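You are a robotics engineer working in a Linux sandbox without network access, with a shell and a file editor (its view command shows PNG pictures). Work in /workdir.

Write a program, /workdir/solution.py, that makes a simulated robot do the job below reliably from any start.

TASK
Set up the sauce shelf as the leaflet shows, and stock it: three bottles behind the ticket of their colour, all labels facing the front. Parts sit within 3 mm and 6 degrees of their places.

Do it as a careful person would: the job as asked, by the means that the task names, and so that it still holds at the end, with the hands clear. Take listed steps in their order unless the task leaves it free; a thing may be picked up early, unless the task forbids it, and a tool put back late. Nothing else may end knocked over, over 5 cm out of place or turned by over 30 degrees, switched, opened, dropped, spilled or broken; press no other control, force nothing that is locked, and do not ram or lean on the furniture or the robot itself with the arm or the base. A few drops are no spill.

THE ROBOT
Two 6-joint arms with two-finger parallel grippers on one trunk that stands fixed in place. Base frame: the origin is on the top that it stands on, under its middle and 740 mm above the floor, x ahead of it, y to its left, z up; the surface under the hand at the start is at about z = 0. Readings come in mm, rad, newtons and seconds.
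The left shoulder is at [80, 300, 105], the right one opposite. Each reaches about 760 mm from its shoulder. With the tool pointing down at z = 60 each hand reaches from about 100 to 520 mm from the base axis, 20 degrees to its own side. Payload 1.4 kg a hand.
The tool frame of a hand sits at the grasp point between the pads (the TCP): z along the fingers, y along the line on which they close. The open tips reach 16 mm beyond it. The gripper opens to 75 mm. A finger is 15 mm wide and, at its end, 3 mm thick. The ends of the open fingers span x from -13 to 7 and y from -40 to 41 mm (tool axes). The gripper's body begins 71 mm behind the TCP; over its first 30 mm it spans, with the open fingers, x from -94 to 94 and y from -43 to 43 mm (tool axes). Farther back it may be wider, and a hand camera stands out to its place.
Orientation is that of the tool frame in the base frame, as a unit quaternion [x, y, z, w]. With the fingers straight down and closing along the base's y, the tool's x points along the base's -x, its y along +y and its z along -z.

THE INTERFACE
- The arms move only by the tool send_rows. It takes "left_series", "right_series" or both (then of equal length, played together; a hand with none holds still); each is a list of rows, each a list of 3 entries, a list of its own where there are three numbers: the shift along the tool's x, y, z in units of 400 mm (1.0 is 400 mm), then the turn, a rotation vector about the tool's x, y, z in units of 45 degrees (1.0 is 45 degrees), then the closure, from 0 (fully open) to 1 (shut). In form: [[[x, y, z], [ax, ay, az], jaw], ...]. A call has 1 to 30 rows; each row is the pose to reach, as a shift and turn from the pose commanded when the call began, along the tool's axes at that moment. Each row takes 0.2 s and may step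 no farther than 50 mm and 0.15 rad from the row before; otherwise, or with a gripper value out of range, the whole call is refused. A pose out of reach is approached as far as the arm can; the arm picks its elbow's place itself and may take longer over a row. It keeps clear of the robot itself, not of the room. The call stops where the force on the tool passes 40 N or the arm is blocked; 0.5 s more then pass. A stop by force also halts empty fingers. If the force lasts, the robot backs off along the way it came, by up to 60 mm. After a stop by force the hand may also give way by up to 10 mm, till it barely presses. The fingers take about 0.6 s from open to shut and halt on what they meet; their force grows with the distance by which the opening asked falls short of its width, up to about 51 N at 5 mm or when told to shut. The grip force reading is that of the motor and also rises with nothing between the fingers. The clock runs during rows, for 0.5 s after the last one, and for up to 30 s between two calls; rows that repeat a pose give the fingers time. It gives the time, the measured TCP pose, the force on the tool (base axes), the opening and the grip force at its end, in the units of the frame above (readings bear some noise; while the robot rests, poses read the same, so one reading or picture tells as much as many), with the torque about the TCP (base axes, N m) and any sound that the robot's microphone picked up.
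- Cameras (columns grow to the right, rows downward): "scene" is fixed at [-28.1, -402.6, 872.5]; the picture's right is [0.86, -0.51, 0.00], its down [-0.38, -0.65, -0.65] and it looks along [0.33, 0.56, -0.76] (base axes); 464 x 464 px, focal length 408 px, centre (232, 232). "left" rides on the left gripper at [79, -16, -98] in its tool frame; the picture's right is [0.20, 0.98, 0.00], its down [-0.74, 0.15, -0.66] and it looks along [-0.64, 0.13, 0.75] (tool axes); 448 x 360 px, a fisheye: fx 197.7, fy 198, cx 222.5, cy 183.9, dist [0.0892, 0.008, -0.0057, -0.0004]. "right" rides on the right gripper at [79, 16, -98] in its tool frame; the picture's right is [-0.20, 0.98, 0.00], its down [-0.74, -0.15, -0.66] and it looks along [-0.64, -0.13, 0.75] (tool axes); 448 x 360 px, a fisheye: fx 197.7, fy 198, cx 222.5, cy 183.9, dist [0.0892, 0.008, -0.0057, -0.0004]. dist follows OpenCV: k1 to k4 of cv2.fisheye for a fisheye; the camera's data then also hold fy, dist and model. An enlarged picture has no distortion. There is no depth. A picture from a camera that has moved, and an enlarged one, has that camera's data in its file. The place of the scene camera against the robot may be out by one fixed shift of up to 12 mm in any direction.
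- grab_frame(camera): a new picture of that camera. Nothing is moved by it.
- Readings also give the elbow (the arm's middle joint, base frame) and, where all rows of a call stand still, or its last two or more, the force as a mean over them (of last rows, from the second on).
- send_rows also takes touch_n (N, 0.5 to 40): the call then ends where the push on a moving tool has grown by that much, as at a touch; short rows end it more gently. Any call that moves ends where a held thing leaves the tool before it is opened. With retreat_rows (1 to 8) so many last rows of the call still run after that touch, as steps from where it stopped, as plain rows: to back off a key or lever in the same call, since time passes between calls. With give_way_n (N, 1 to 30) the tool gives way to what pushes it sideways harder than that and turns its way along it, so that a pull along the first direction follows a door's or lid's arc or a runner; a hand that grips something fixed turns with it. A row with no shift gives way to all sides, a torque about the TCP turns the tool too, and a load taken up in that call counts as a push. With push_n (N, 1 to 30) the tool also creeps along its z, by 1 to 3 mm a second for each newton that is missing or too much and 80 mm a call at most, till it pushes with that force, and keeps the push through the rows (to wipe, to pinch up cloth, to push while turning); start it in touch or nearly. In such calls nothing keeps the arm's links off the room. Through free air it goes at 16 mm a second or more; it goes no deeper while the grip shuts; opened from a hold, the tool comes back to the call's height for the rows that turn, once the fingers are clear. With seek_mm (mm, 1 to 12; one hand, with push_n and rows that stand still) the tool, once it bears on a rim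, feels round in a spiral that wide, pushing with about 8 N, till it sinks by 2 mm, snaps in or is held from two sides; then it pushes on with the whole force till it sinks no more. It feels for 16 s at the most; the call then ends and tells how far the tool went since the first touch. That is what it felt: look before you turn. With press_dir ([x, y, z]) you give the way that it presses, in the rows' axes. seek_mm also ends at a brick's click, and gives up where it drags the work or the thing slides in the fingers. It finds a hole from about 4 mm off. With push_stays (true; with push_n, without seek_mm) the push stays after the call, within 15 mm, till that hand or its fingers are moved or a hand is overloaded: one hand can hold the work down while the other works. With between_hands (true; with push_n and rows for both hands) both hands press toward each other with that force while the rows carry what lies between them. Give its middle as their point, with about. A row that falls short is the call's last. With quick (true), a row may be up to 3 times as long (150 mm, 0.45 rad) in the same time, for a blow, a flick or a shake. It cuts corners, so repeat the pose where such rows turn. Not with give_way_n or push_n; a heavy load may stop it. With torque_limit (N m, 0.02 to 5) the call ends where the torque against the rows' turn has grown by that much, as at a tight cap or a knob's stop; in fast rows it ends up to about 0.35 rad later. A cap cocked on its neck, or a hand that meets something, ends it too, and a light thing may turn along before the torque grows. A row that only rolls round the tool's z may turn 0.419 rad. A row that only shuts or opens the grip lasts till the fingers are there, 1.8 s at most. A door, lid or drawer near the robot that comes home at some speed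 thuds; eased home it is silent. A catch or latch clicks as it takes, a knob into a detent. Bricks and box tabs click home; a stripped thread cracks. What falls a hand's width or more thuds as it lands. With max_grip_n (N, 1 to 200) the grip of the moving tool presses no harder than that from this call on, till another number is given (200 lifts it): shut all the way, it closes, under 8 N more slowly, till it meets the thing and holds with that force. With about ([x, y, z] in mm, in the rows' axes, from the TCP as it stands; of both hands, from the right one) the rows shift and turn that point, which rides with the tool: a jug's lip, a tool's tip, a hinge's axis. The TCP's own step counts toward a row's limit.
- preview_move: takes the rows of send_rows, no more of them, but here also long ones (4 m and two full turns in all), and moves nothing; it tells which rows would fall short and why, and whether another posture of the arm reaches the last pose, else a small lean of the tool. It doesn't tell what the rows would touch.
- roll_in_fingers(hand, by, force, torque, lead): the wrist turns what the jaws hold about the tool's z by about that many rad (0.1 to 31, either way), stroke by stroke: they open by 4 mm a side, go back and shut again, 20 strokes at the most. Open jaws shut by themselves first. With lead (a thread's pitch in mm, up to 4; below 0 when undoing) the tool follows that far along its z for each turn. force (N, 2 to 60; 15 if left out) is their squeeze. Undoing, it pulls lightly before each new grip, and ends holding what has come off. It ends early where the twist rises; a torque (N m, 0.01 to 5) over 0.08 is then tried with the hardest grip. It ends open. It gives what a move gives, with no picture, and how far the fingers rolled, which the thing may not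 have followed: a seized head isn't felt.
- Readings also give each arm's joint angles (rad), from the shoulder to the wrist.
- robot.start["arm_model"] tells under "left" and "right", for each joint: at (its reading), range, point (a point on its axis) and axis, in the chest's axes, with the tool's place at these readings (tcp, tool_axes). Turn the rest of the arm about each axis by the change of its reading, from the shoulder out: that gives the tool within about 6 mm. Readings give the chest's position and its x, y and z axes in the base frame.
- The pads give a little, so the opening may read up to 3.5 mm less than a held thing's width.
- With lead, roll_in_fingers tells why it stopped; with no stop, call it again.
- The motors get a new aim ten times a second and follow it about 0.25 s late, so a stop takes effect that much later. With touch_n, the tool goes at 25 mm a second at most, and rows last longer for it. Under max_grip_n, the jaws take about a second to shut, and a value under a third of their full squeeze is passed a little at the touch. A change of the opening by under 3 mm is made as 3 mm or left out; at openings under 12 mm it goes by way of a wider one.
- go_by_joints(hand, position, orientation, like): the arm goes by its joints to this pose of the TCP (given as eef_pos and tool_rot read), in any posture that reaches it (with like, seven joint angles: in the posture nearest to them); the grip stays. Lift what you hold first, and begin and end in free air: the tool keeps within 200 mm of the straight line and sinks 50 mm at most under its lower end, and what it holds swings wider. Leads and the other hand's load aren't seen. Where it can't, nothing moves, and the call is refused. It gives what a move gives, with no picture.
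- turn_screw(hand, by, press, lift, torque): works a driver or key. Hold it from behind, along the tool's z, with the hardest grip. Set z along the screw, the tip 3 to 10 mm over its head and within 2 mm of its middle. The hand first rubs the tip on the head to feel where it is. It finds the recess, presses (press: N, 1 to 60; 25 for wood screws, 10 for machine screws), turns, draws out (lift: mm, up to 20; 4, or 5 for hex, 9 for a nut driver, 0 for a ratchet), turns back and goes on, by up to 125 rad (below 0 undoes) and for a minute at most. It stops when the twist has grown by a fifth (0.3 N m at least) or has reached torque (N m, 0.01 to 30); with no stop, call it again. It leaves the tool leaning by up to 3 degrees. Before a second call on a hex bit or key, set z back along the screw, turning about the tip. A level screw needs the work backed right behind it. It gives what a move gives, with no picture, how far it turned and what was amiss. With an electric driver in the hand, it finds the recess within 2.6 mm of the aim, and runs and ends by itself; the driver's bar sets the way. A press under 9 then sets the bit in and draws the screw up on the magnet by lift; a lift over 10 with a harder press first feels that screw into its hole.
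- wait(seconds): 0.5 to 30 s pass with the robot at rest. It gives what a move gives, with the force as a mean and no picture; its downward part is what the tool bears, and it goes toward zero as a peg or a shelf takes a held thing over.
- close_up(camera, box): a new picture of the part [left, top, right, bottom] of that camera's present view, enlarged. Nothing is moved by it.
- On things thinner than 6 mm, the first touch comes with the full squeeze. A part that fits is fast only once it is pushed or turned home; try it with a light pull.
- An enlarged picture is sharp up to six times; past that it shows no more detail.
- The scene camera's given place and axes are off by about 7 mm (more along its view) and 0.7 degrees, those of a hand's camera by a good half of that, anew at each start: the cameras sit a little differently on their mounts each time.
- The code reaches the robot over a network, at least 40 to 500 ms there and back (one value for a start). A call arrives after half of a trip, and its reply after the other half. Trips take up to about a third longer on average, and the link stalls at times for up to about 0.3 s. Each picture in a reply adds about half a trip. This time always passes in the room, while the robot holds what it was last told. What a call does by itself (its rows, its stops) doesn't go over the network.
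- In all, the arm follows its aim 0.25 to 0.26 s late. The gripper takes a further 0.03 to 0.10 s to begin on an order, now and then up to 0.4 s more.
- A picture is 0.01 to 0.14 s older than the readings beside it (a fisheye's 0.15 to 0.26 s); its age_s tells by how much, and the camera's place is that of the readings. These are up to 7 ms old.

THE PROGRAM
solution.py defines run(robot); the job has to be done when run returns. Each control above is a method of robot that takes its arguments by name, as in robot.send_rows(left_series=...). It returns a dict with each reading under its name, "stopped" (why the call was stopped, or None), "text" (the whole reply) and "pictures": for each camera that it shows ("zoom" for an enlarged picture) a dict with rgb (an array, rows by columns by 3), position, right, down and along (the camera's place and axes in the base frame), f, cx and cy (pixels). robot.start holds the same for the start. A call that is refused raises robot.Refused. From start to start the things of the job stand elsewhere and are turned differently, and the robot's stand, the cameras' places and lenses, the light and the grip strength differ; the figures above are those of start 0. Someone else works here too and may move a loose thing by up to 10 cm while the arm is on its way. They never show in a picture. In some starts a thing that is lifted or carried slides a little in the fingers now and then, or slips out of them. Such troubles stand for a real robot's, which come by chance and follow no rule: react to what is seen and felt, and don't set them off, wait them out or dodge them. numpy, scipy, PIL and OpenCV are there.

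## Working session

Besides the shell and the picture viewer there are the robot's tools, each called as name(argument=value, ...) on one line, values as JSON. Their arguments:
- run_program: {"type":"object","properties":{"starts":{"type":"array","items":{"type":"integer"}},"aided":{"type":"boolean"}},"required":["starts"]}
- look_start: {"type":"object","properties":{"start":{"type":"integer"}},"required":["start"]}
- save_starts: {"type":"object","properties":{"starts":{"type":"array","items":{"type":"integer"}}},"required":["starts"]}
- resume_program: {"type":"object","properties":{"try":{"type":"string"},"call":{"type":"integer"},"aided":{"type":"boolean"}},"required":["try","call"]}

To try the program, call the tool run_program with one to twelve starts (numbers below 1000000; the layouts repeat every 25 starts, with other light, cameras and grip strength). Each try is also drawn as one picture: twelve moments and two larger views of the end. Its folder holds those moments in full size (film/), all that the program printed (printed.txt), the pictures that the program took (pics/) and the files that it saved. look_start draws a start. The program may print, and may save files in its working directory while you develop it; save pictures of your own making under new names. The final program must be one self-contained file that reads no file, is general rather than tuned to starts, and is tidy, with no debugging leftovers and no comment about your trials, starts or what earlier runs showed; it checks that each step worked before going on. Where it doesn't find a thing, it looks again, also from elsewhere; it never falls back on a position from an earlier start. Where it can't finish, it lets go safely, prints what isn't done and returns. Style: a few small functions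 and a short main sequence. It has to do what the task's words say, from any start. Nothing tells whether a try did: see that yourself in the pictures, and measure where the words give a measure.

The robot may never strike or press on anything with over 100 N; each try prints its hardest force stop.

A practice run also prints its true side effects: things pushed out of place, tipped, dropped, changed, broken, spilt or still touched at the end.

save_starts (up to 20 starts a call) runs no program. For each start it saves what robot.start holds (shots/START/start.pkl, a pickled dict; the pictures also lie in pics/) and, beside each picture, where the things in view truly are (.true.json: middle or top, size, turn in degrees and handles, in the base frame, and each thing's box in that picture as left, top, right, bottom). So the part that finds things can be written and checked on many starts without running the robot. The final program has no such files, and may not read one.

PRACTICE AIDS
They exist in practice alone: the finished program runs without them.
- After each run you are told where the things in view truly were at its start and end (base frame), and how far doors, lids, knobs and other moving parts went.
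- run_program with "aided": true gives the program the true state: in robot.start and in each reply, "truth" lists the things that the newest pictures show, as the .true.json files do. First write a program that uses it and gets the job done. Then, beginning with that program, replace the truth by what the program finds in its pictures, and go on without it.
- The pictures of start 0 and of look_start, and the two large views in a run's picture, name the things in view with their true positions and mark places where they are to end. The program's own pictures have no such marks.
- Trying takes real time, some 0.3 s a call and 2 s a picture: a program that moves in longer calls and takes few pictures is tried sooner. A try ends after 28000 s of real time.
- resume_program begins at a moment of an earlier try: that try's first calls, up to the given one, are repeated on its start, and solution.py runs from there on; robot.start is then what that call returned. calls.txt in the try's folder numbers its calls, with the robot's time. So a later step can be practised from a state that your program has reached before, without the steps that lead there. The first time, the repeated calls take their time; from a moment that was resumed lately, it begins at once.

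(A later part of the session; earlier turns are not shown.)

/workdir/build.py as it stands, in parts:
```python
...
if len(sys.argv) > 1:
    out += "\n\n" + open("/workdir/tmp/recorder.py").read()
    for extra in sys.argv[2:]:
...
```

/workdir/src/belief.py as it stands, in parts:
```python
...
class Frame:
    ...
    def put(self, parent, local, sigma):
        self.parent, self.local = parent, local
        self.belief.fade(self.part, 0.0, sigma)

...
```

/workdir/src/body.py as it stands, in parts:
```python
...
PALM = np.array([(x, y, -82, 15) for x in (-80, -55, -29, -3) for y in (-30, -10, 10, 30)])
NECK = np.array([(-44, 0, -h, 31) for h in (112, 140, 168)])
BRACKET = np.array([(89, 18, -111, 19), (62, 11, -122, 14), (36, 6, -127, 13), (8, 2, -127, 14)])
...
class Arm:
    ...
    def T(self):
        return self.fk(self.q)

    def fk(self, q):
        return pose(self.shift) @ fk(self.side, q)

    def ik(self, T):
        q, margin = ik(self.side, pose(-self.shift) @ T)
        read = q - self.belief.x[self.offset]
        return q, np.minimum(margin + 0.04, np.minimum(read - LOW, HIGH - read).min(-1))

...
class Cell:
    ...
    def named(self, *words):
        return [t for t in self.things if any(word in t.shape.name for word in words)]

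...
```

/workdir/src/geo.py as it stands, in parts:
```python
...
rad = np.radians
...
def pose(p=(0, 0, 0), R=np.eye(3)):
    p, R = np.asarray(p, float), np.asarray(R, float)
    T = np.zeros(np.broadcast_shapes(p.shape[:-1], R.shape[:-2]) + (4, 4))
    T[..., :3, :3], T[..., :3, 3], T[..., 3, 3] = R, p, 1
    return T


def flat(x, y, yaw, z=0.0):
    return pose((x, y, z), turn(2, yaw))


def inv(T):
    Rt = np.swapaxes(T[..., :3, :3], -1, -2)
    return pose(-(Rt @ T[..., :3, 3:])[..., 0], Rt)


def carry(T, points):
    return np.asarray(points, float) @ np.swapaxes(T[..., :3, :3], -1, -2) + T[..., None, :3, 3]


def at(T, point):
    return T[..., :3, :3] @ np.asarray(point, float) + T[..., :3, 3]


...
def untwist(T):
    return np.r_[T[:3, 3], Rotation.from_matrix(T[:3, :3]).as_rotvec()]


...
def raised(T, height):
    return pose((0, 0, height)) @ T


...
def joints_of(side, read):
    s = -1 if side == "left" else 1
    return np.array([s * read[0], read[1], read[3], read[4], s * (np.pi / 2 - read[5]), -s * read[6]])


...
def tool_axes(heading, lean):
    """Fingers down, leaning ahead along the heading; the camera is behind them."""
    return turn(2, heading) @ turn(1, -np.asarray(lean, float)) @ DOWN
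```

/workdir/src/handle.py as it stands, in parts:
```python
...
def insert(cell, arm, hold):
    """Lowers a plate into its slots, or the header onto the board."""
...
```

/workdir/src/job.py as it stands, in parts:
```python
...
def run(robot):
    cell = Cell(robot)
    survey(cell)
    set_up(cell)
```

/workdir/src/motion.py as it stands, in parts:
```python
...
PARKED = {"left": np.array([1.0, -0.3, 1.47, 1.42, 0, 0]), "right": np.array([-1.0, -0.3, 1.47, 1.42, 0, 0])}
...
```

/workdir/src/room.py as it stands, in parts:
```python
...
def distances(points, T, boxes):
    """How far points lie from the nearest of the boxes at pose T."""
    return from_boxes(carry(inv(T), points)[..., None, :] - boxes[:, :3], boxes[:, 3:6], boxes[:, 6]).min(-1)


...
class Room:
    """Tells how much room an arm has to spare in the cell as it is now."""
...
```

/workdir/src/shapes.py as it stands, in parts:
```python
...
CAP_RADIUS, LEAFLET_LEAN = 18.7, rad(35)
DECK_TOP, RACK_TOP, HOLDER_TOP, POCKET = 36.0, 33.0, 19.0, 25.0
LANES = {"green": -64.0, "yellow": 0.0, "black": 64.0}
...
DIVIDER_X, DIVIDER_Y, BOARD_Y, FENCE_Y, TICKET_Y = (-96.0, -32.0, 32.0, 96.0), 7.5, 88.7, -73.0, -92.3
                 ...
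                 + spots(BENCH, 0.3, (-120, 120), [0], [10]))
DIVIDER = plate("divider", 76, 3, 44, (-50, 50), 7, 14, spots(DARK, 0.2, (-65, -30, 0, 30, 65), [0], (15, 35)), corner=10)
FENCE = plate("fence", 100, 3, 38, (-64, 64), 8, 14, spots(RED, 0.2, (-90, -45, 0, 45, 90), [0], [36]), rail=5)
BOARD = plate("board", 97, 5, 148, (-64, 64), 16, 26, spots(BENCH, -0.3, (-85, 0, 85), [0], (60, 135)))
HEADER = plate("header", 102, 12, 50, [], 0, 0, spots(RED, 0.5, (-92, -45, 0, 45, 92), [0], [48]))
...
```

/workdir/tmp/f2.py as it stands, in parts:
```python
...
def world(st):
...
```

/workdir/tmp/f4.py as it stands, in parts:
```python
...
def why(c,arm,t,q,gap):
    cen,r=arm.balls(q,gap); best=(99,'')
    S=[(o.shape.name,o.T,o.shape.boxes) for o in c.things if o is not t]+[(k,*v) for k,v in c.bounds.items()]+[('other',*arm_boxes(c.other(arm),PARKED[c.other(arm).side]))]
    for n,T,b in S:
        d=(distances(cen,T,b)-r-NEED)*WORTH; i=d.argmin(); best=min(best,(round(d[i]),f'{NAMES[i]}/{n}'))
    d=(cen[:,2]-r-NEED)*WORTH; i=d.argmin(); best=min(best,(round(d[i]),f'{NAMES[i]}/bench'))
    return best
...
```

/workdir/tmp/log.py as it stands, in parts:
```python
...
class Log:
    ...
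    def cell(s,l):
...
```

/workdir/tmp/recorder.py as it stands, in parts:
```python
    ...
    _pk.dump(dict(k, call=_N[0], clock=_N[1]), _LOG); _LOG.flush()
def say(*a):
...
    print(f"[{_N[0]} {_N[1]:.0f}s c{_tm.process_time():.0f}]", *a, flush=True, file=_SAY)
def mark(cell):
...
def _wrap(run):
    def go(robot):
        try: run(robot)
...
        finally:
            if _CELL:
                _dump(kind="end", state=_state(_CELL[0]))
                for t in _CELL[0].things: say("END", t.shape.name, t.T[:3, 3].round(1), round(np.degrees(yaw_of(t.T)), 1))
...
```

```bash
cd /workdir && python - <<'E'
s=open('tmp/recorder.py').read()
s=s.replace("        try: run(robot)\n","        try: run(robot)\n        except Exception as e: say('CRASH', _tb.format_exc())\n")
s=s.replace('def say(*a):\n','def say(*a):\n    a = [str(x).replace("np.float64", "").replace("array", "") for x in a]\n')
open('tmp/recorder.py','w').write(s)
E
sed -n '/PLAN header/,$p' runs/019_start4/say.txt | grep -v END | cut -c1-200 | awk '!s[$0]++' | head -60
```

```text
[248 390s c35] PLAN header [('left', np.float64(0.89), array([ 0.,  0., 49.]), 60, 3), ('left', np.float64(0.51), array([ 0.,  0., 49.]), 60, 3)]
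[250 396s c35]    locate rack ok 143 0.7 [-0.6  2.  -0.8] [0.1 0.1 0.1]
[251 396s c35]    locate header ok 14 1.0 [ 0.1 -0.1  0.6] [-0.   0.2 -0.1]
[261 413s c35]    locate board ok 41 0.93 [ 1.5 -1.1  3.5] [-0.2 -1.5  0. ]
[262 413s c35]    locate header ok 42 0.89 [ 1.4  0.3 -1.3] [ 0.3 -1.4  0.2]
[266 418s c35]    locate board ok 38 0.92 [-0.3 -0.2 -0.3] [-0.1  0.3  0.2]
[266 418s c35]    locate header ok 43 0.95 [0.  0.1 0. ] [ 0.1 -0.1  0. ]
[266 418s c35] line up [[-0.6, -0.0, 27.1], [-0.6, -0.8, 28.3]]
[267 419s c35] sunk [[0.2, 0.4, 27.8], [0.2, -0.7, 28.7]] [-0.1  0.7 -0.2 -0.1  0.2  0.2]
[268 421s c35] sunk [[0.3, 1.5, 25.3], [0.3, 0.7, 26.1]] [-0.2  0.5  0.6 -0.7  0.4  0.7]
[269 422s c35] sunk [[1.4, 1.7, 20.2], [1.4, 2.1, 21.7]] [-0.1  0.6  0.6  0.   0.8  0.3]
[271 427s c35] sunk [[1.4, -1.1, 14.1], [1.4, -1.8, 14.6]] [ 0.  -0.4  0.6 -0.5  1.   0.3]
[273 429s c35]    locate board ok 34 1.0 [-1.3  0.5 -1.4] [-0.1  0.1  0. ]
[273 429s c35]    locate header ok 43 0.95 [-0.3  0.1  0.1] [0.1 0.3 0. ]
[273 429s c35] sunk [[1.3, 1.4, 11.7], [1.3, 1.6, 12.1]] [-0.   0.8  1.3 -0.3  1.1  0.2]
[275 431s c35]    locate board ok 40 0.95 [0.8 0.4 0.4] [ 0.2  0.  -0.2]
[275 431s c35]    locate header ok 42 0.95 [0.1 0.  0.1] [ 0.  -0.1  0. ]
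[279 435s c35]    locate board ok 40 1.0 [-0.2 -0.3 -0.3] [-0.   0.1 -0. ]
[279 435s c35]    locate header ok 42 0.97 [ 0.  0. -0.] [ 0. -0. -0.]
[279 435s c35] line up [[0.4, 1.1, 26.7], [0.4, 0.9, 27.9]]
[281 436s c35]    locate board ok 40 0.95 [ 0.4 -0.2  0.2] [ 0. -0. -0.]
[281 436s c35]    locate header ok 43 0.95 [ 0. -0. -0.] [ 0.  0. -0.]
[281 436s c35] line up [[-0.0, 0.8, 28.0], [-0.0, 0.6, 28.3]]
[282 438s c35] sunk [[-1.0, 0.0, 27.3], [-1.0, 0.1, 26.5]] [ 0.  -0.8  0.8 -0.1  0.7  0.3]
[283 439s c35] sunk [[-0.8, -0.2, 26.3], [-0.8, -0.2, 25.7]] [-0.  -0.4  1.  -0.3  0.5  0.5]
[284 440s c35] sunk [[0.7, -1.0, 20.8], [0.7, -0.9, 21.9]] [-0.   0.4  0.5  0.2  0.8  0.3]
[286 445s c35] sunk [[0.5, -1.7, 14.4], [0.5, -2.0, 14.9]] [-0.1 -0.5  0.4 -0.4  1.1  0.4]
[288 447s c35]    locate board ok 34 0.91 [-1.1 -0.1 -1.5] [-0.3  0.   0.2]
[288 447s c36]    locate header ok 44 0.97 [-0.3 -0.  -0.1] [-0.   0.3 -0. ]
[288 447s c36] sunk [[1.6, 1.7, 12.4], [1.6, 1.5, 12.2]] [-0.   1.   1.   0.2  1.1 -0.1]
[290 449s c36]    locate board ok 40 0.89 [-0.2 -0.1 -1.8] [-0.3 -0.1  0. ]
[290 449s c36]    locate header ok 42 1.0 [0.1 0.1 0. ] [ 0. -0.  0.]
[294 453s c36]    locate board ok 39 0.9 [2.1 0.8 2.1] [ 0.6 -0.1 -0.4]
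[294 453s c36]    locate header ok 42 0.97 [-0. -0.  0.] [-0. -0. -0.]
[294 453s c36] line up [[-1.7, -0.6, 26.0], [-1.7, 0.7, 26.0]]
[297 455s c36]    locate board ok 37 0.97 [0.1 0.1 0.6] [ 0.  -0.   0.1]
[297 455s c36]    locate header ok 42 1.0 [-0.  0. -0.] [0. 0. 0.]
[297 455s c36] line up [[-0.9, 0.6, 27.8], [-0.9, 0.7, 27.8]]
[299 456s c36]    locate board ok 38 0.97 [ 0.4 -0.2  0.4] [ 0.  -0.  -0.1]
[299 456s c36]    locate header ok 42 0.97 [ 0.  0. -0.] [ 0. -0.  0.]
[299 456s c36] line up [[-0.5, 0.5, 28.1], [-0.5, 0.4, 28.1]]
[300 458s c36] sunk [[-0.6, -0.7, 28.1], [-0.6, -0.6, 28.1]] [-0.2 -0.4  0.1 -0.1  0.2  0.1]
[301 459s c36] sunk [[-0.2, -0.7, 27.6], [-0.2, -0.6, 27.7]] [-0.2  0.4  0.1  0.   0.1  0. ]
[302 460s c36] sunk [[1.0, 0.0, 20.8], [1.0, -0.6, 21.1]] [-0.1  0.5  0.4 -0.2  0.2  0.1]
[304 462s c36]    locate board ok 34 0.97 [-1.8 -0.3 -2.8] [-0.3  0.3  0. ]
[304 462s c36]    locate header ok 42 1.0 [-0.2 -0.  -0. ] [-0.   0.4  0. ]
[304 462s c36] sunk [[1.7, 2.1, 13.1], [1.7, 2.0, 13.3]] [-0.1  1.6  1.4 -0.1  0.2 -0. ]
[306 465s c36]    locate board ok 39 0.95 [ 0.7 -0.1  1. ] [ 0.2 -0.1 -0.1]
[306 465s c36]    locate header ok 42 0.97 [-0.1  0.   0.1] [0. 0. 0.]
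[310 468s c36]    locate board ok 37 0.97 [-0.4  0.5  0.2] [0.1 0.  0. ]
[310 468s c36]    locate header ok 41 0.97 [-0. -0. -0.] [-0.  0. -0.]
[310 468s c36] line up [[0.4, 1.1, 27.3], [0.4, 0.9, 27.4]]
[313 471s c36]    locate board ok 36 0.94 [-0.6 -0.1 -0.2] [-0.   0.1  0. ]
[313 471s c36]    locate header ok 41 0.97 [-0. -0. -0.] [-0.  0. -0.]
[313 471s c36] line up [[-0.9, -1.9, 26.8], [-0.9, -1.9, 27.0]]
[316 473s c36]    locate board ok 39 1.0 [ 0.5 -0.4  0.1] [-0. -0. -0.]
[316 473s c36]    locate header ok 41 1.0 [0. 0. 0.] [ 0. -0.  0.]
[316 473s c36] line up [[-0.6, 0.8, 29.5], [-0.6, 2.1, 29.7]]
[319 475s c36]    locate board ok 36 0.97 [ 0.2 -0.2  0.1] [-0. -0. -0.]
[319 475s c36]    locate header ok 41 0.97 [ 0.  0. -0.] [0. 0. 0.]
```

View /workdir/runs/019_start4/film.png

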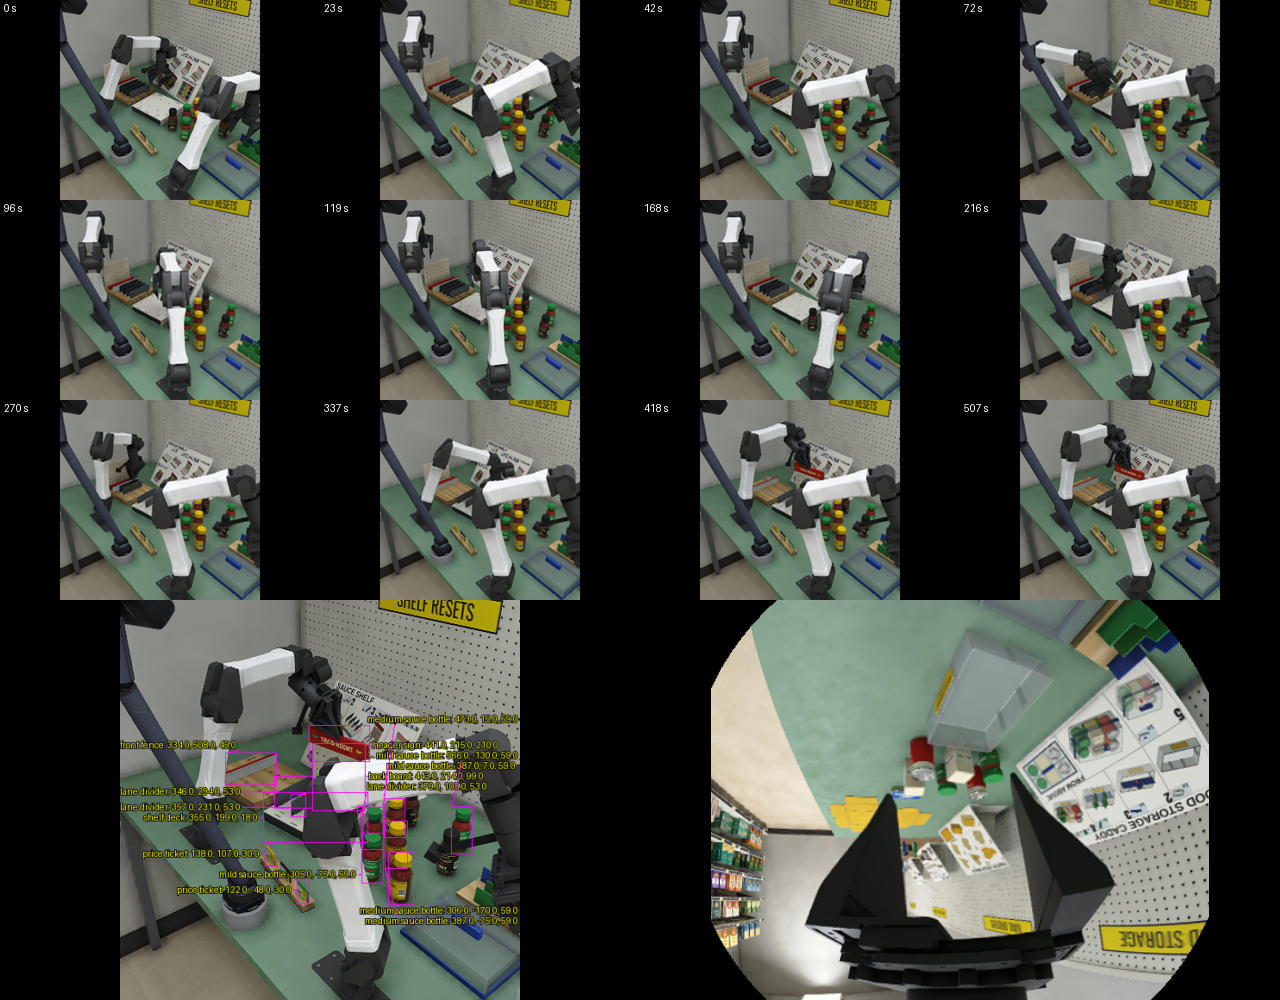

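```bash
cd /workdir && cat > tmp/t1.py <<'E'
import sys; sys.path.insert(0,'tmp')
from log import *
run,name,a,b=sys.argv[1],sys.argv[2].split(','),int(sys.argv[3]),int(sys.argv[4])
G=Log(run); last=None
for l in G.snaps:
    if a<=l['call']<=b and l['truth']:
        th=l['truth']['things'] if isinstance(l['truth'],dict) else l['truth']
        s=[(t['name'][:10],t['centre'],t['yaw'],t.get('size')) for t in th if any(n in t['name'] for n in name)]
        if s!=last: print(l['call'],*s)
        last=s
E
python tmp/t1.py 019_start4 header,board 260 305; python - <<'E'
import sys; sys.path.insert(0,'/workdir/tmp')
from log import *
G=Log('019_start4'); print(G.snaps[-1]['truth'][:2] if isinstance(G.snaps[-1]['truth'],list) else G.snaps[-1]['truth'])
E
for s in 22 7 18; do echo == $s; sed -n '/PLAN board/,$p' runs/019_start$s/say.txt | grep -v END | cut -c1-200 | awk '!s[$0]++' | head -14; done
```

```text
261 ('back board', [443.0, 214.0, 99.0], -80.0, [194.0, 5.0, 174.0]) ('header sig', [437.0, 215.0, 219.0], -79.0, [204.0, 12.0, 50.0])
262 ('back board', [443.0, 214.0, 99.0], -80.0, [194.0, 5.0, 174.0]) ('header sig', [437.0, 215.0, 220.0], -79.0, [204.0, 12.0, 50.0])
266 ('back board', [443.0, 214.0, 99.0], -80.0, [194.0, 5.0, 174.0]) ('header sig', [439.0, 216.0, 215.0], -80.0, [204.0, 12.0, 50.0])
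273 ('back board', [443.0, 214.0, 99.0], -80.0, [194.0, 5.0, 174.0]) ('header sig', [442.0, 215.0, 197.0], -80.0, [204.0, 12.0, 50.0])
275 ('back board', [443.0, 214.0, 99.0], -80.0, [194.0, 5.0, 174.0]) ('header sig', [441.0, 215.0, 215.0], -80.0, [204.0, 12.0, 50.0])
279 ('back board', [443.0, 214.0, 99.0], -80.0, [194.0, 5.0, 174.0]) ('header sig', [440.0, 215.0, 212.0], -80.0, [204.0, 12.0, 50.0])
281 ('back board', [443.0, 214.0, 99.0], -80.0, [194.0, 5.0, 174.0]) ('header sig', [440.0, 216.0, 213.0], -80.0, [204.0, 12.0, 50.0])
288 ('back board', [443.0, 214.0, 99.0], -80.0, [194.0, 5.0, 174.0]) ('header sig', [442.0, 215.0, 197.0], -80.0, [204.0, 12.0, 50.0])
290 ('back board', [444.0, 215.0, 99.0], -80.0, [194.0, 5.0, 174.0]) ('header sig', [442.0, 215.0, 211.0], -80.0, [204.0, 12.0, 50.0])
294 ('back board', [442.0, 214.0, 99.0], -80.0, [194.0, 5.0, 174.0]) ('header sig', [440.0, 216.0, 210.0], -80.0, [204.0, 12.0, 50.0])
297 ('back board', [443.0, 214.0, 99.0], -80.0, [194.0, 5.0, 174.0]) ('header sig', [440.0, 216.0, 213.0], -80.0, [204.0, 12.0, 50.0])
304 ('back board', [443.0, 215.0, 99.0], -80.0, [194.0, 5.0, 174.0]) ('header sig', [443.0, 215.0, 197.0], -80.0, [204.0, 12.0, 50.0])
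[{'name': 'shelf deck', 'centre': [355.0, 199.0, 18.0], 'size': [220.0, 205.0, 36.0], 'yaw': -80.0, 'tilt': 0, 'foot_top_z': [0.0, 36.0]}, {'name': 'lane divider', 'centre': [346.0, 294.0, 53.0], 'size': [152.0, 3.0, 58.0], 'yaw': 10.0, 'tilt': 0, 'foot_top_z': [24.0, 82.0]}]
== 22
[215 340s c33] PLAN board [('left', np.float64(0.17), array([-85.,   0.,  93.]), 10, 3), ('left', np.float64(0.68), array([-85.,   0.,  93.]), 10, 3)]
[218 349s c33]    locate rack ok 214 0.86 [-2.6  4.4  2.6] [ 1.2  0.6 -0.1]
[219 349s c33]    locate board ok 42 0.91 [ 0.3 -0.  -0.6] [-0.1  0.1  0. ]
== 7
[222 355s c32] PLAN board [('left', np.float64(0.22), array([-29.,   0.,  93.]), 0, 3), ('left', np.float64(0.47), array([-29.,   0.,  93.]), 0, 3)]
[225 364s c33]    locate rack ok 229 0.91 [0.1 2.3 2.8] [ 0.8  0.2 -0.2]
[226 364s c33]    locate board ok 49 0.95 [ 0.6 -0.1 -1.4] [-0.2  0.4  0.1]
[236 381s c33]    locate deck NO 83 0.18 [0. 0. 0.] [0. 0. 0.]
[236 381s c33] parent not found
[237 381s c33]    locate board NO 31 0.58 [-0. -0.  0.] [-0. -0. -0.]
[237 381s c33] load not found
[238 386s c33] STOP stopped in row 18 (left hand): the arm was blocked; the commanded pose is now the measured one []
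== 18
[256 353s c35] PLAN board [('left', np.float64(0.53), array([  0.,   0., 118.]), 40, 3), ('left', np.float64(0.53), array([  0.,   0., 118.]), 40, 3)]
[258 358s c35]    locate rack ok 269 0.85 [-2.7  1.6 -2.8] [0.2 0.3 0. ]
[259 358s c35]    locate board ok 101 0.86 [-0.2  0.4  0.2] [0.3 0.1 0. ]
[269 374s c35]    locate deck NO 464 0.16 [0. 0. 0.] [-0. -0. -0.]
[269 374s c35] parent not found
[270 374s c35]    locate board NO 64 0.17 [ 0. -0.  0.] [ 0. -0.  0.]
[270 374s c35] load not found
[274 380s c35]    locate deck NO 112 0.31 [0. 0. 0.] [-0.  0.  0.]
[274 380s c35]    locate board NO 58 0.16 [0. 0. 0.] [0. 0. 0.]
[274 380s c35] line up [[-121.0, 99.1, 137.0], [-129.2, 111.9, 93.8], [-123.1, 102.3, 126.2], [-131.3, 115.1, 83.0]]
[277 382s c36]    locate deck NO 111 0.29 [0. 0. 0.] [0. 0. 0.]
[277 382s c36]    locate board NO 58 0.13 [-0.  0.  0.] [-0. -0. -0.]
[277 382s c36] line up [[-120.9, 99.8, 136.9], [-129.1, 112.6, 93.7], [-123.0, 103.0, 126.1], [-131.2, 115.8, 82.9]]
[280 384s c36]    locate deck NO 111 0.32 [ 0. -0. -0.] [-0. -0.  0.]
```

```bash
cd /workdir && cat > tmp/t2.py <<'E'
import sys; sys.path.insert(0,'tmp')
from log import *
run,side,a,b,name=sys.argv[1],sys.argv[2],int(sys.argv[3]),int(sys.argv[4]),sys.argv[5]
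G=Log(run); l=[l for l in G.snaps if l['call']<=a][-1]; c=G.cell(l); arm=c.arms[side]; t=c.named(name)[0]; T=t.T
print('thing on parent',untwist(inv(t.local)@t.on_parent)*[1,1,1,57,57,57])
first=None
for k in range(a,b+1):
    l=G.calls[k]; r=l['reply']
    if side+'_joint angles' not in r or l['name'] in('grab_frame','close_up'): print(k,l['name']); continue
    q=joints_of(side,r[side+'_joint angles'])+arm.error; L=inv(T)@arm.fk(q)
    y=L[:3,1]*np.sign(L[1,1]); 
    print(k,l['name'],len(l['args'].get(side+'_series',[])),'pos',L[:3,3].round(1),'tiltx %.1f yaw %.1f lean %.1f'%(np.degrees(y[2]),np.degrees(-y[0]),np.degrees(np.arctan2(L[0,2],-L[2,2]))),'gap',r[side+'_finger_gap'],r[side+'_grasp_force'],'F',np.array(r[side+'_wrist_force']),'M',np.array(r[side+'_ft_torque']), 'q',np.degrees(q).round())
E
python tmp/t2.py 019_start7 left 226 235 board;  python tmp/t2.py 019_start18 left 259 268 board; python tmp/t2.py 019_start22 left 219 227 board;  python tmp/t2.py 018_start0 left 213 222 board; python tmp/log.py 019_start18 258,259,269,270 4 448
```

```text
thing on parent [0. 0. 0. 0. 0. 0.]
226 close_up
227 send_rows 1 pos [-118.5  -11.9  104.6] tiltx 11.3 yaw 0.1 lean -0.2 gap 30.2 0.0 F [-1.2  2.4  2. ] M [-0.11 -0.05 -0.1 ] q [93. 24. 73. 72.  1. 92.]
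228 send_rows 10 pos [-27.9  -8.9  93. ] tiltx 5.1 yaw -0.2 lean -0.8 gap 30.2 0.0 F [-1.3 -6.8 -2.9] M [ 0.08  0.   -0.02] q [ 80.  35.  57.  83.   2. 104.]
229 send_rows 2 pos [-26.7  -9.7  90.8] tiltx 4.1 yaw -0.0 lean -0.1 gap 30.2 0.1 F [ 0.  -6.7 -2.3] M [0.03 0.09 0.  ] q [ 80.  36.  56.  84.   1. 104.]
230 send_rows 1 pos [-28.1  -9.8  91.4] tiltx 4.0 yaw 0.1 lean -0.1 gap 30.2 0.1 F [ 0.1 -0.2 -0.6] M [0.05 0.04 0.  ] q [ 81.  36.  56.  84.   1. 104.]
231 send_rows 1 pos [-29.   -9.5  91. ] tiltx 4.0 yaw 0.3 lean -0.2 gap 30.2 0.1 F [0.1 1.  2. ] M [-0.04  0.04  0.  ] q [ 81.  36.  56.  84.   1. 104.]
232 send_rows 1 pos [-29.4  -1.9  91.7] tiltx 5.8 yaw -0.6 lean 0.0 gap 5.2 54.8 F [-0.2  0.9  1.4] M [-1.24  0.19 -0.57] q [ 81.  36.  56.  82.   2. 103.]
233 send_rows 8 pos [-30.7  -8.8 100.1] tiltx 6.9 yaw -0.1 lean -0.5 gap 4.9 55.3 F [-0.7  8.9 -1.5] M [-0.66 -0.05 -0.33] q [ 81.  33.  59.  81.   2. 104.]
234 send_rows 6 pos [-32.  -18.9 112.8] tiltx 11.0 yaw 0.1 lean -0.6 gap 4.9 54.9 F [-0.3 10.4  0.5] M [-1.04 -0.02 -0.28] q [ 80.  26.  67.  76.   4. 105.]
235 send_rows 19 pos [ 255.1 -278.5  212.8] tiltx -28.9 yaw 47.6 lean 36.4 gap 5.5 55.0 F [ 5.7 10.8 18.3] M [ 1.39  1.81 -0.81] q [27. 14. 70. 56.  6. 57.]
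thing on parent [0. 0. 0. 0. 0. 0.]
259 close_up
260 send_rows 2 pos [ -0.6  -8.8 178.6] tiltx 9.9 yaw -0.0 lean 40.3 gap 30.0 0.0 F [ 0.4 -2.4 -0.6] M [-0.01  0.05  0.06] q [ 55.  21.  63.  78. -37. -77.]
261 send_rows 8 pos [ -0.9  -6.8 123.1] tiltx 3.0 yaw 0.1 lean 39.5 gap 30.0 0.1 F [ 0.5 -0.4  2.1] M [0.02 0.07 0.02] q [ 55.  25.  69.  75. -38. -77.]
262 send_rows 2 pos [  0.7  -6.2 116.5] tiltx 1.8 yaw 0.1 lean 40.0 gap 30.0 0.1 F [ 0.  -3.2 -1. ] M [-0.01  0.08  0.01] q [ 55.  26.  69.  75. -39. -77.]
263 send_rows 1 pos [  0.8  -5.4 116.1] tiltx 2.0 yaw 0.1 lean 40.1 gap 30.0 0.0 F [-1.5 -1.8 -0.1] M [-0.08  0.07 -0.02] q [ 55.  26.  69.  74. -39. -77.]
264 send_rows 1 pos [ -0.   -5.1 116.1] tiltx 2.1 yaw 0.1 lean 40.1 gap 30.0 0.0 F [-1.6 -3.4 -1.1] M [0.05 0.   0.02] q [ 55.  26.  69.  74. -39. -77.]
265 send_rows 1 pos [  0.2  -3.9 116.3] tiltx 2.4 yaw 0.1 lean 40.1 gap 4.4 55.8 F [1.5 0.9 0.5] M [-0.17  0.17 -0.03] q [ 55.  26.  69.  74. -39. -77.]
266 send_rows 8 pos [  2.6  -9.  124.4] tiltx 4.2 yaw -0.1 lean 40.1 gap 4.4 56.0 F [ 5.4  6.9 -5. ] M [-0.17 -0.3  -0.02] q [ 55.  24.  71.  73. -38. -77.]
267 send_rows 6 pos [  1.2 -19.1 137. ] tiltx 8.4 yaw 0.1 lean 40.3 gap 4.4 56.1 F [ 4.2  8.1 -2.2] M [-0.51  0.08  0.02] q [ 54.  17.  78.  68. -37. -76.]
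268 send_rows 17 pos [ 250.6 -226.1  223.3] tiltx 32.1 yaw -42.4 lean 37.0 gap 12.8 56.0 F [ 0.4 15.6 19.5] M [ 2.29  2.73 -0.75] q [ -1.   8.  74.  63. -14. -88.]
thing on parent [0. 0. 0. 0. 0. 0.]
219 close_up
220 send_rows 2 pos [-114.5   -8.9   96.8] tiltx 12.2 yaw 0.1 lean -10.2 gap 30.1 0.1 F [-0.9 -4.6 -2.3] M [-0.03  0.02  0.07] q [79. 29. 65. 71.  7. 76.]
221 send_rows 6 pos [-107.2   -7.9   99.8] tiltx 6.5 yaw 2.2 lean -13.0 gap 30.1 0.2 F [-6.  -2.3  0.6] M [-0.1  -0.33 -0.01] q [77. 36. 53. 82. 12. 80.]
222 send_rows 4 pos [-105.4   -8.1   98.4] tiltx 5.6 yaw 2.3 lean -13.1 gap 30.1 0.0 F [-9.6  3.   5.5] M [-0.22 -0.55  0.03] q [76. 37. 52. 83. 12. 81.]
223 send_rows 2 pos [-106.2   -8.5   98.5] tiltx 5.6 yaw 2.2 lean -13.4 gap 30.1 0.1 F [-7.3  8.9 10.9] M [-0.3  -0.61  0.08] q [76. 37. 52. 83. 12. 81.]
224 send_rows 2 pos [-107.2   -9.3   96.1] tiltx 5.2 yaw 2.0 lean -13.9 gap 30.1 0.8 F [-7.3  3.9  8.1] M [-0.2  -0.51  0.11] q [76. 37. 52. 83. 13. 81.]
225 send_rows 1 pos [-108.6   -2.6   95.6] tiltx 6.7 yaw 1.8 lean -14.2 gap 0.0 43.9 F [-9.9  2.7  5.6] M [-0.42 -0.57 -0.01] q [76. 37. 53. 81. 13. 80.]
226 send_rows 1 pos [-107.3  -10.1   93.9] tiltx 4.8 yaw 1.4 lean -13.9 gap 30.1 0.7 F [-9.7  2.4  6.2] M [-0.22 -0.58  0.12] q [76. 37. 53. 83. 13. 80.]
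227 send_rows 5 pos [-114.   -11.7   89.2] tiltx 10.5 yaw 0.2 lean -10.1 gap 29.9 0.1 F [1.8 5.1 1.8] M [-0.05  0.06  0.05] q [79. 30. 65. 71.  7. 76.]
thing on parent [0. 0. 0. 0. 0. 0.]
213 close_up
214 send_rows 2 pos [-36.2  -0.4 180.6] tiltx 0.1 yaw 0.1 lean 30.1 gap 30.0 0.1 F [1.1 1.2 3.4] M [-0.08  0.08  0.09] q [ 53.  18.  63.  76. -21. -41.]
215 send_rows 9 pos [ -2.5  -1.9 124.4] tiltx 0.1 yaw -0.3 lean 30.7 gap 30.0 0.0 F [-0.8  0.   0.8] M [-0.04  0.02 -0.06] q [ 49.  19.  75.  61. -20. -38.]
216 send_rows 2 pos [ -1.3  -1.1 116.3] tiltx -0.0 yaw -0.1 lean 29.8 gap 30.0 0.1 F [-1.  -0.3  0.6] M [-0.06  0.04 -0.09] q [ 49.  20.  76.  61. -19. -37.]
217 send_rows 1 pos [ -0.6   0.3 116.8] tiltx 0.0 yaw 0.4 lean 30.1 gap 30.0 0.1 F [-0.1  0.8  1.4] M [-0.08  0.   -0.03] q [ 49.  20.  76.  60. -19. -37.]
218 send_rows 1 pos [ -1.9  -0.2 114.1] tiltx -0.3 yaw 0.4 lean 29.9 gap 30.0 0.0 F [-2.  -4.3 -2.2] M [ 0.05 -0.03  0.06] q [ 49.  20.  76.  60. -19. -37.]
219 send_rows 1 pos [ -1.6  -0.6 114.1] tiltx -0.3 yaw 0.4 lean 29.8 gap 4.6 50.7 F [0.3 0.7 0.8] M [-0.12  0.04 -0.07] q [ 49.  20.  76.  60. -19. -37.]
220 send_rows 8 pos [ -1.3  -0.2 149.9] tiltx 0.3 yaw 0.4 lean 30.5 gap 4.6 51.4 F [-2.4 -3.3 -3.2] M [ 0.06 -0.03  0.03] q [ 49.  21.  67.  68. -19. -37.]
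221 send_rows 7 pos [ -2.1  -1.9 195.8] tiltx 0.3 yaw 0.3 lean 30.5 gap 4.6 50.9 F [-3.  -4.6 -5.2] M [ 0.05 -0.03  0.06] q [ 49.  26.  48.  81. -19. -37.]
222 send_rows 19 pos [ -56.9 -393.7  152.9] tiltx -9.0 yaw 55.6 lean 2.9 gap 4.6 51.1 F [3.8 0.3 1.9] M [0.04 0.11 0.06] q [-11.  -1.  92.  76. -28. -81.]
```

```bash
cd /workdir && cat tmp/f4.py tmp/f2.py; ls tmp/*.py; cat tmp/f1.py 2>/dev/null | head -60
```

```text
from f2 import *
NAMES=np.repeat(['finger','finger','palm','neck','bracket','upper','fore','wrist','motor'],SIZES)
def why(c,arm,t,q,gap):
    cen,r=arm.balls(q,gap); best=(99,'')
    S=[(o.shape.name,o.T,o.shape.boxes) for o in c.things if o is not t]+[(k,*v) for k,v in c.bounds.items()]+[('other',*arm_boxes(c.other(arm),PARKED[c.other(arm).side]))]
    for n,T,b in S:
        d=(distances(cen,T,b)-r-NEED)*WORTH; i=d.argmin(); best=min(best,(round(d[i]),f'{NAMES[i]}/{n}'))
    d=(cen[:,2]-r-NEED)*WORTH; i=d.argmin(); best=min(best,(round(d[i]),f'{NAMES[i]}/bench'))
    return best
def gs(g): return f'x{g.tool[0,3]:.0f} z{g.tool[2,3]:.0f} l{lean(g.tool):.0f} hd{np.degrees(np.arctan2(-g.tool[0,1],g.tool[1,1])):.0f}'
def row(c,t,place,arm,g,letgo):
    T=pose_of(place); W=ways_to(c,t,place); gap=opening_for(g,letgo); room=Room(c,arm,gap,skip=[t],other_at=PARKED[c.other(arm).side])
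    def sc(P):
        Q,M=arm.ik(np.array(P)); R=room(Q); return min((M.min()+.02)/.16,(R.min()+2)/20),M,R,Q
    ex=max(g.exits,key=lambda e:sc([T@e])[0]); way=max([w for _,w in W] or [np.eye(4)[None]],key=lambda w:sc(T@w@g.tool)[0])
    s,M,R,Q=sc([T@g.tool,T@ex,*(T@way@g.tool)])
    return s,f'{M.round(2)} {R.round(0)} {why(c,arm,t,Q[R.argmin()],gap) if R.min()<6 else ""} {np.degrees(Q[M.argmin()]).round(0)}'
def detail(c,t,places,top=3,pick=True):
    G=GRASPS[t.shape.name]; print('  ',t.shape.name,xyy(t.T).round(),'ways',len(ways_to(c,t,place_of(t))),[len(ways_to(c,t,p)) for p in places])
    for a in c.arms.values():
        e=np.array([h.ease for h in holds_at(c,t,place_of(t),a,G,False)]); f=np.array([[h.ease for h in holds_at(c,t,p,a,G,True)] for p in places]).max(0)
        print(f'    {a.side} pick {e.max():.2f} put {f.max():.2f} both {np.minimum(e,f).max():.2f}')
        if np.minimum(e,f).max()>0: continue
        r=[]
        for g in G:
            if a.ik(t.T@g.tool)[1]<-0.3: continue
            A=row(c,t,place_of(t),a,g,False); B=row(c,t,places[0],a,g,True) if e.max()>0 else (9,''); r.append((min(A[0],B[0]),gs(g),A[1],B[1]))
        for x in sorted(r,reverse=True)[:top]: print('      ',*x[1:],sep=' ; ')
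if __name__=='__main__':
  for arg in sys.argv[1:]:
    st,w=int(arg[1:]),arg[0]; c=world(st); d=c.deck; print(arg,xyy(d.T).round(),'holder',xyy(c.holder.T).round())
    for t,x in zip(c.named('divider'),DIVIDER_X): t.put(d,flat(x,DIVIDER_Y,np.pi/2,DECK_TOP),np.zeros(6))
    b,=c.named('board'); jobs=[('B',b,both(d,0,BOARD_Y,0,DECK_TOP)),('H',c.named('header')[0],[Place(b,flat(0,0,0,148-POCKET))]),('F',c.named('fence')[0],both(d,0,FENCE_Y,0,DECK_TOP))]
    jobs+=[(n[0],c.named(n+' ticket')[0],[Place(d,flat(x,TICKET_Y,0,DECK_TOP))]) for n,x in LANES.items()]
    for k,t,pl in jobs:
        if k==w: detail(c,t,pl); break
        t.put(*pl[0],np.zeros(6))
from log import *
def world(st):
    R=[r for r in glob.glob(f'/workdir/runs/01[67]_start{st}') if st not in (0,1) and not('016' in r and st in(7,14,22))]
    G=Log(sorted(R)[-1] if R else '017_start5'); c=G.end(); T=truth(st)
    black=[b.T for b in c.named('black bottle')] if R else []
    for b in c.named('bottle'): c.remove(b)
    c.belief.x[:]=0 if not R else c.belief.x
    if not R:
        d,r=true_frames(st); c.deck.put(None,d,np.zeros(6)); c.rack.put(None,r,np.zeros(6))
        tk=[t for t in T if 'ticket' in t['name']]; c.holder.put(None,flat(*np.mean([t['centre'][:2] for t in tk],0),rad(tk[0]['yaw'])+np.pi),np.zeros(6))
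        c.bounds['leaflet']=flat(max(530,d[0,3]+165),d[1,3]+40,-np.pi/2),c.bounds['leaflet'][1]; c.bounds['side wall']=fixed(box((-600,at(r,(0,110,0))[1]+165,0),(1400,1400,900)))
    for t in T:
        if 'bottle' in t['name']: c.add(BOTTLES['green' if 'mild' in t['name'] else 'yellow'],None,flat(*t['centre'][:2],rad(t['yaw'])),np.zeros(6))
    oy=np.median([b.T[1,3] for b in c.named('bottle')])+75
    for p in ([(b[0,3],b[1,3]) for b in black] if R else [(305,oy+7),(470,oy-80),(400,oy-165),(200,oy+120),(470,oy-170)]):
        if len(c.named('black bottle'))<3 and (R or not taken_by(c,35)(np.array([[*p,0.]]))[0]): c.add(BOTTLES['black'],None,flat(*p,rad(c.rng.uniform(-170,-10))),np.zeros(6))
    for t,n in zip(c.named('ticket'),('yellow','black','green')):
        if t.shape is ANY_TICKET: t.shape=TICKETS[n]; t.put(c.holder,t.local@flat(0,0,np.pi*(c.holder.T[0,1]<0)),SEATED)
        t.local[2,3]=HOLDER_TOP
    wy=at(c.rack.T,(0,110,0))[1]+175; c.bounds['side wall']=fixed(box((-600,max(800,np.ceil(wy/100-0.1)*100)-10,0),(1400,1400,900)))
    c.bounds.pop('kit',None); c.bounds['unseen']=fixed(box((220,-900,0),(520,min(b.T[1,3] for b in c.named('bottle'))-60,110)))
    for a in c.arms.values(): a.read=PARKED[a.side]
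    return c
def lean(G): return np.degrees(np.arctan2(-G[2,0],-G[2,2]))
def desc(legs,t):
    if not legs: return 'NONE'
    f=lambda m:f"{m.pick.arm.side[0].upper()}l{lean(m.pick.grasp.tool):.0f}"+('' if kind(t)=='bottle' else 'E' if m.pick.grasp.width>40 else f"x{m.pick.grasp.tool[0,3]:.0f}")+(f"z{m.pick.grasp.tool[2,3]:.0f}" if kind(t)=='board' else '')
    return f"{legs[0].pick.ease:.2f}"[1:]+'>'.join(map(f,legs))+f"{legs[-1].put.ease:.2f}"[1:]
def do(c,t,places,o):
    legs=plan(c,t,places); o.append(desc(legs,t))
    t.put(*(legs[-1].put.place if legs else places[0]),np.zeros(6)); return legs
def both(p,*xyz): return [Place(p,flat(xyz[0],xyz[1],xyz[2]+a,xyz[3])) for a in(0,np.pi)]
if __name__=='__main__':
  for st in map(int,sys.argv[2:]):
    c=world(st); t0=time.time(); o=[]; d=c.deck
    for t,x in zip(c.named('divider'),sorted(DIVIDER_X,key=lambda x:at(d.T,(x,0,0))[1])): do(c,t,both(d,x,DIVIDER_Y,np.pi/2,DECK_TOP),o)
    o=[] if 'NONE' not in o else o
    b,=c.named('board'); o.append('B'); do(c,b,both(d,0,BOARD_Y,0,DECK_TOP),o); b.put(d,flat(0,BOARD_Y,0,DECK_TOP),np.zeros(6))
    o.append('H'); do(c,c.named('header')[0],[Place(b,flat(0,0,0,148-POCKET))],o)
    o.append('F'); do(c,c.named('fence')[0],both(d,0,FENCE_Y,0,DECK_TOP),o); o.append('T')
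    todo=dict(LANES)
    while todo:
        P={n:plan(c,c.named(n+' ticket')[0],[Place(d,flat(x,TICKET_Y,0,DECK_TOP))]) for n,x in todo.items()}
        n=max(P,key=lambda n:worth(P[n]) if P[n] else 0); t=c.named(n+' ticket')[0]; o.append(n[0]+desc(P[n],t)); t.put(d,flat(todo.pop(n),TICKET_Y,0,DECK_TOP),np.zeros(6))
    if 'b' in sys.argv[1]:
      o.append('\n    ')
      for y in ROWS_Y:
        for n,x in LANES.items():
            B=[b for b in c.named(n+' bottle') if b.parent is None]
            if B: do(c,min(B,key=lambda b:norm(b.T[:2,3]-(250,50))),[Place(d,flat(x,y,0,DECK_TOP))],o)
        o.append('|')
    print(st,xyy(d.T).round(),' '.join(o),f'{time.time()-t0:.0f}s',flush=True)
tmp/c1.py
tmp/c2.py
tmp/c3.py
tmp/c4.py
tmp/c5.py
tmp/cal1.py
tmp/cal2.py
tmp/d1.py
tmp/d2.py
tmp/d3.py
tmp/deck0.py
tmp/dev.py
tmp/dim0.py
tmp/f1.py
tmp/f2.py
tmp/f3.py
tmp/f4.py
tmp/f5.py
tmp/f6.py
tmp/f7.py
tmp/fric.py
tmp/h1.py
tmp/h2.py
tmp/h3.py
tmp/kin0.py
tmp/log.py
tmp/m1.py
tmp/mont.py
tmp/only.py
tmp/p1.py
tmp/p2.py
tmp/p3.py
tmp/p4.py
tmp/p5.py
tmp/p6.py
tmp/p7.py
tmp/p8.py
tmp/p9.py
tmp/plan0.py
tmp/q1.py
tmp/q2.py
tmp/r1.py
tmp/r2.py
tmp/recorder.py
tmp/resume.py
tmp/s1.py
tmp/s2.py
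tmp/s3.py
tmp/s5.py
tmp/s6.py
tmp/s7.py
tmp/s8.py
tmp/sheet.py
tmp/t1.py
tmp/t2.py
tmp/v1.py
tmp/v2.py
tmp/v3.py
tmp/w1.py
tmp/world.py
from world import *
def plate_grasps(shape):
    half,height=shape.boxes[0,3],2*shape.boxes[0,5]; out=[]
    for x in np.linspace(-half+10,half-10,7):
        for d in (10,25,40,55,62,75,90):
            if d>height-4: continue
            for h in (0,np.pi):
                for l in range(-60,100,10): out.append((x,height-d,h,l))
    P=np.array(out); G=pose(np.c_[P[:,0],0*P[:,0],P[:,1]],tool_axes(P[:,2],rad(P[:,3])))
    hand=np.vstack([PALM,NECK,BRACKET,BRACKET*[1,-1,1,1]])
    ok=np.array([(distances(carry(g,hand[:,:3]),np.eye(4),shape.boxes)-hand[:,3]).min()>3 for g in G])
    return G[ok],P[ok]
def fit(cell,arm,thing,T,G,up,gap):
    Q,m=arm.ik(np.array([T@G,raised(T,up)@G])); m=m.min(0); ok=m>-.1
    c=np.full(len(G),-9.)
    if ok.any(): c[ok]=clearance(cell,arm,Q[:,ok].reshape(-1,6),gap,skip=[thing]).reshape(2,-1).min(0)
    return np.where(c>0,m,-1)
GB,PB=plate_grasps(BOARD); GH,PH=plate_grasps(HEADER); print(len(GB),len(GH))
for st in range(25):
    cell=world(st); D=cell.deck
    g=lambda n:[t for t in cell.things if t.shape.name==n]
    for t,x in zip(g('divider'),DIVIDER_X): t.put(D,flat(x,DIVIDER_Y,np.pi/2,36),SEATED)
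    L,R=cell.arms.values(); s=f'{st:2} {xyy(D.T)} '
    b=g('board')[0]; pick=fit(cell,L,b,b.T,GB,30,16)
    for arm in (L,R):
        m=np.array([fit(cell,arm,b,D.T@flat(0,BOARD_Y,y,36),GB,29,12) for y in (0,np.pi)]).max(0)
        if arm is L: m=np.minimum(m,pick)
        k=m.argmax(); s+=f' B{arm.side[0]} {m[k]:5.2f} {PB[k].round().astype(int)}'
    b.put(D,flat(0,BOARD_Y,0,36),SEATED); h=g('header')[0]; pick=fit(cell,L,h,h.T,GH,32,22)
    for arm in (L,R):
        m=fit(cell,arm,h,D.T@flat(0,BOARD_Y,0,159),GH,30,20); m0=m.max()
        if arm is L: m=np.minimum(m,pick)
        k=m.argmax(); s+=f' H{arm.side[0]} {m[k]:5.2f} ({m0:.2f}) {PH[k].round().astype(int)}'
    print(s)
```

```bash
cd /workdir && python - <<'E'
s=open('src/shapes.py').read()
s=s.replace("DECK_TOP, RACK_TOP, HOLDER_TOP, POCKET = 36.0, 33.0, 19.0, 25.0","DECK_TOP, RACK_TOP, HOLDER_TOP, POCKET = 36.0, 31.0, 19.0, 14.0")
s=s.replace('76, 3, 44, (-50, 50), 7, 14','76, 3, 46, (-50, 50), 7, 12').replace('100, 3, 38, (-64, 64), 8, 14','100, 3, 40, (-64, 64), 8, 12').replace('97, 5, 148, (-64, 64), 16, 26','97, 5, 150, (-64, 64), 16, 24')
s=s.replace("(-90, -45, 0, 45, 90), [0], [36])","(-90, -45, 0, 45, 90), [0], [38])")
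open('src/shapes.py','w').write(s)
E
cat > tmp/f8.py <<'E'
from f4 import *
rows=[(x,z,h,l) for x in (-92,-85,-70,-50,-25,0,25,50,70,85,92) for z in (15,25,40,55,70,85,100,115,130,142) for h in (0,180) for l in range(-70,125,5)]
P=np.array(rows,float); G=pose(np.c_[P[:,0],0*P[:,0],P[:,1]],tool_axes(rad(P[:,2]),rad(P[:,3])))
hand=np.vstack([PALM,NECK,BRACKET*[1,0,1,1]])
ok=np.array([(distances(carry(g,hand[:,:3]),np.eye(4),BOARD.boxes)-hand[:,3]).min()>3 and distances(at(g,(0,0,8))[None],np.eye(4),BOARD.boxes)<1 for g in G]); G,P=G[ok],P[ok]
for st in map(int,sys.argv[1:]):
    c=world(st); d=c.deck
    for t,x in zip(c.named('divider'),DIVIDER_X): t.put(d,flat(x,DIVIDER_Y,np.pi/2,DECK_TOP),np.zeros(6))
    for t in c.named('board','fence'):  t.local[2,3]=RACK_TOP
    b,=c.named('board'); arm=c.arms['left']; print(st,xyy(b.T),np.degrees(arm.error).round(1),c.bounds['side wall'][1][0,1]-c.bounds['side wall'][1][0,4])
    room=Room(c,arm,20,skip=[b],other_at=PARKED['right'])
    Q,M=arm.ik(np.array([b.T@G,raised(b.T,26)@G])); m=M.min(0); idx=np.flatnonzero(m>-0.06)
    R=room(Q[:,idx].reshape(-1,6)).reshape(2,-1); s=np.minimum(m[idx]*100,R.min(0)+3); seen=[]
    for i in np.argsort(-s):
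        j=idx[i]
        if any(abs(P[j,3]-p[3])<25 and P[j,2]==p[2] for p in seen): continue
        seen.append(P[j]); print('   ',P[j],M[:,j].round(2),R[:,i].round(),why(c,arm,b,Q[R[:,i].argmin(),j],20),np.degrees(Q[M[:,j].argmin(),j]).round())
        if len(seen)>3: break
E
cd tmp && python f8.py 7 22 18 3
```

```text
Traceback (most recent call last):
  File "/workdir/tmp/f8.py", line 5, in <module>
    ok=np.array([(distances(carry(g,hand[:,:3]),np.eye(4),BOARD.boxes)-hand[:,3]).min()>3 and distances(at(g,(0,0,8))[None],np.eye(4),BOARD.boxes)<1 for g in G]); G,P=G[ok],P[ok]
ValueError: setting an array element with a sequence. The requested array has an inhomogeneous shape after 1 dimensions. The detected shape was (8580,) + inhomogeneous part.
```

```bash
cd /workdir/tmp && sed -i 's/np.eye(4),BOARD.boxes)<1 for g/np.eye(4),BOARD.boxes)[0]<1 for g/' f8.py && python f8.py 7 22 18 3
```

```text
7 [209.5 752.4   4.4] [ 0.  -0.3  0.8  2.5 -0.5  0.6] 990.0
    [-50.  70. 180. -55.] [0.36 0.27] [25. 25.] (25, 'finger/header') [ 99.  43.  69.  75. -55.  82.]
    [-85.  40. 180. -30.] [0.34 0.24] [21. 25.] (21, 'finger/header') [ 99.  40.  66.  76. -30.  85.]
    [  0. 142.   0.  70.] [0.31 0.22] [25. 25.] (55, 'bracket/header') [ 90.  37.  54.  78. -70. -78.]
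    [-85.  70.   0.  45.] [0.19 0.07] [25. 25.] (37, 'finger/header') [ 94.  40.  53.  86. -45. -90.]
22 [276.2 694.4 -24.6] [-0.7 -0.6  1.3  2.2  3.1  1.7] 890.0
18 [357.1 615.5 -24.9] [-0.  -0.4  0.  -0.8  0.4  3.9] 790.0
    [  0. 115.   0.  50.] [0.19 0.07] [25. 25.] (26, 'motor/side wall') [ 59.  31.  59.  83. -50. -81.]
    [ 92. 142. 180. -30.] [0.16 0.03] [25. 25.] (62, 'motor/side wall') [ 50.  35.  51.  85. -29. 107.]
    [-70.  85. 180.  -5.] [ 0.09 -0.02] [11. 11.] (11, 'motor/side wall') [63. 32. 59. 88. -5. 92.]
    [-85.  85.   0.  25.] [ 0.09 -0.03] [17. 17.] (17, 'motor/side wall') [ 62.  33.  57.  89. -25. -86.]
3 [174.5 669.7  28.7] [-0.1 -0.7  0.3  4.8  0.5  1.7] 890.0
    [-25. 115.   0.  25.] [0.4  0.29] [25. 25.] (76, 'finger/header') [ 82.  13.  78.  74. -20. -51.]
    [-25. 130.   0.  65.] [0.51 0.51] [25. 25.] (70, 'bracket/header') [ 98.  -4. 115.  32. -58. -49.]
    [-85.  85. 180. -40.] [0.35 0.35] [25. 25.] (51, 'finger/header') [111.   2. 118.  53. -40.  99.]
    [-85.  85. 180. -65.] [0.39 0.39] [25. 25.] (42, 'finger/header') [117.  10. 128.  40. -65.  93.]
```

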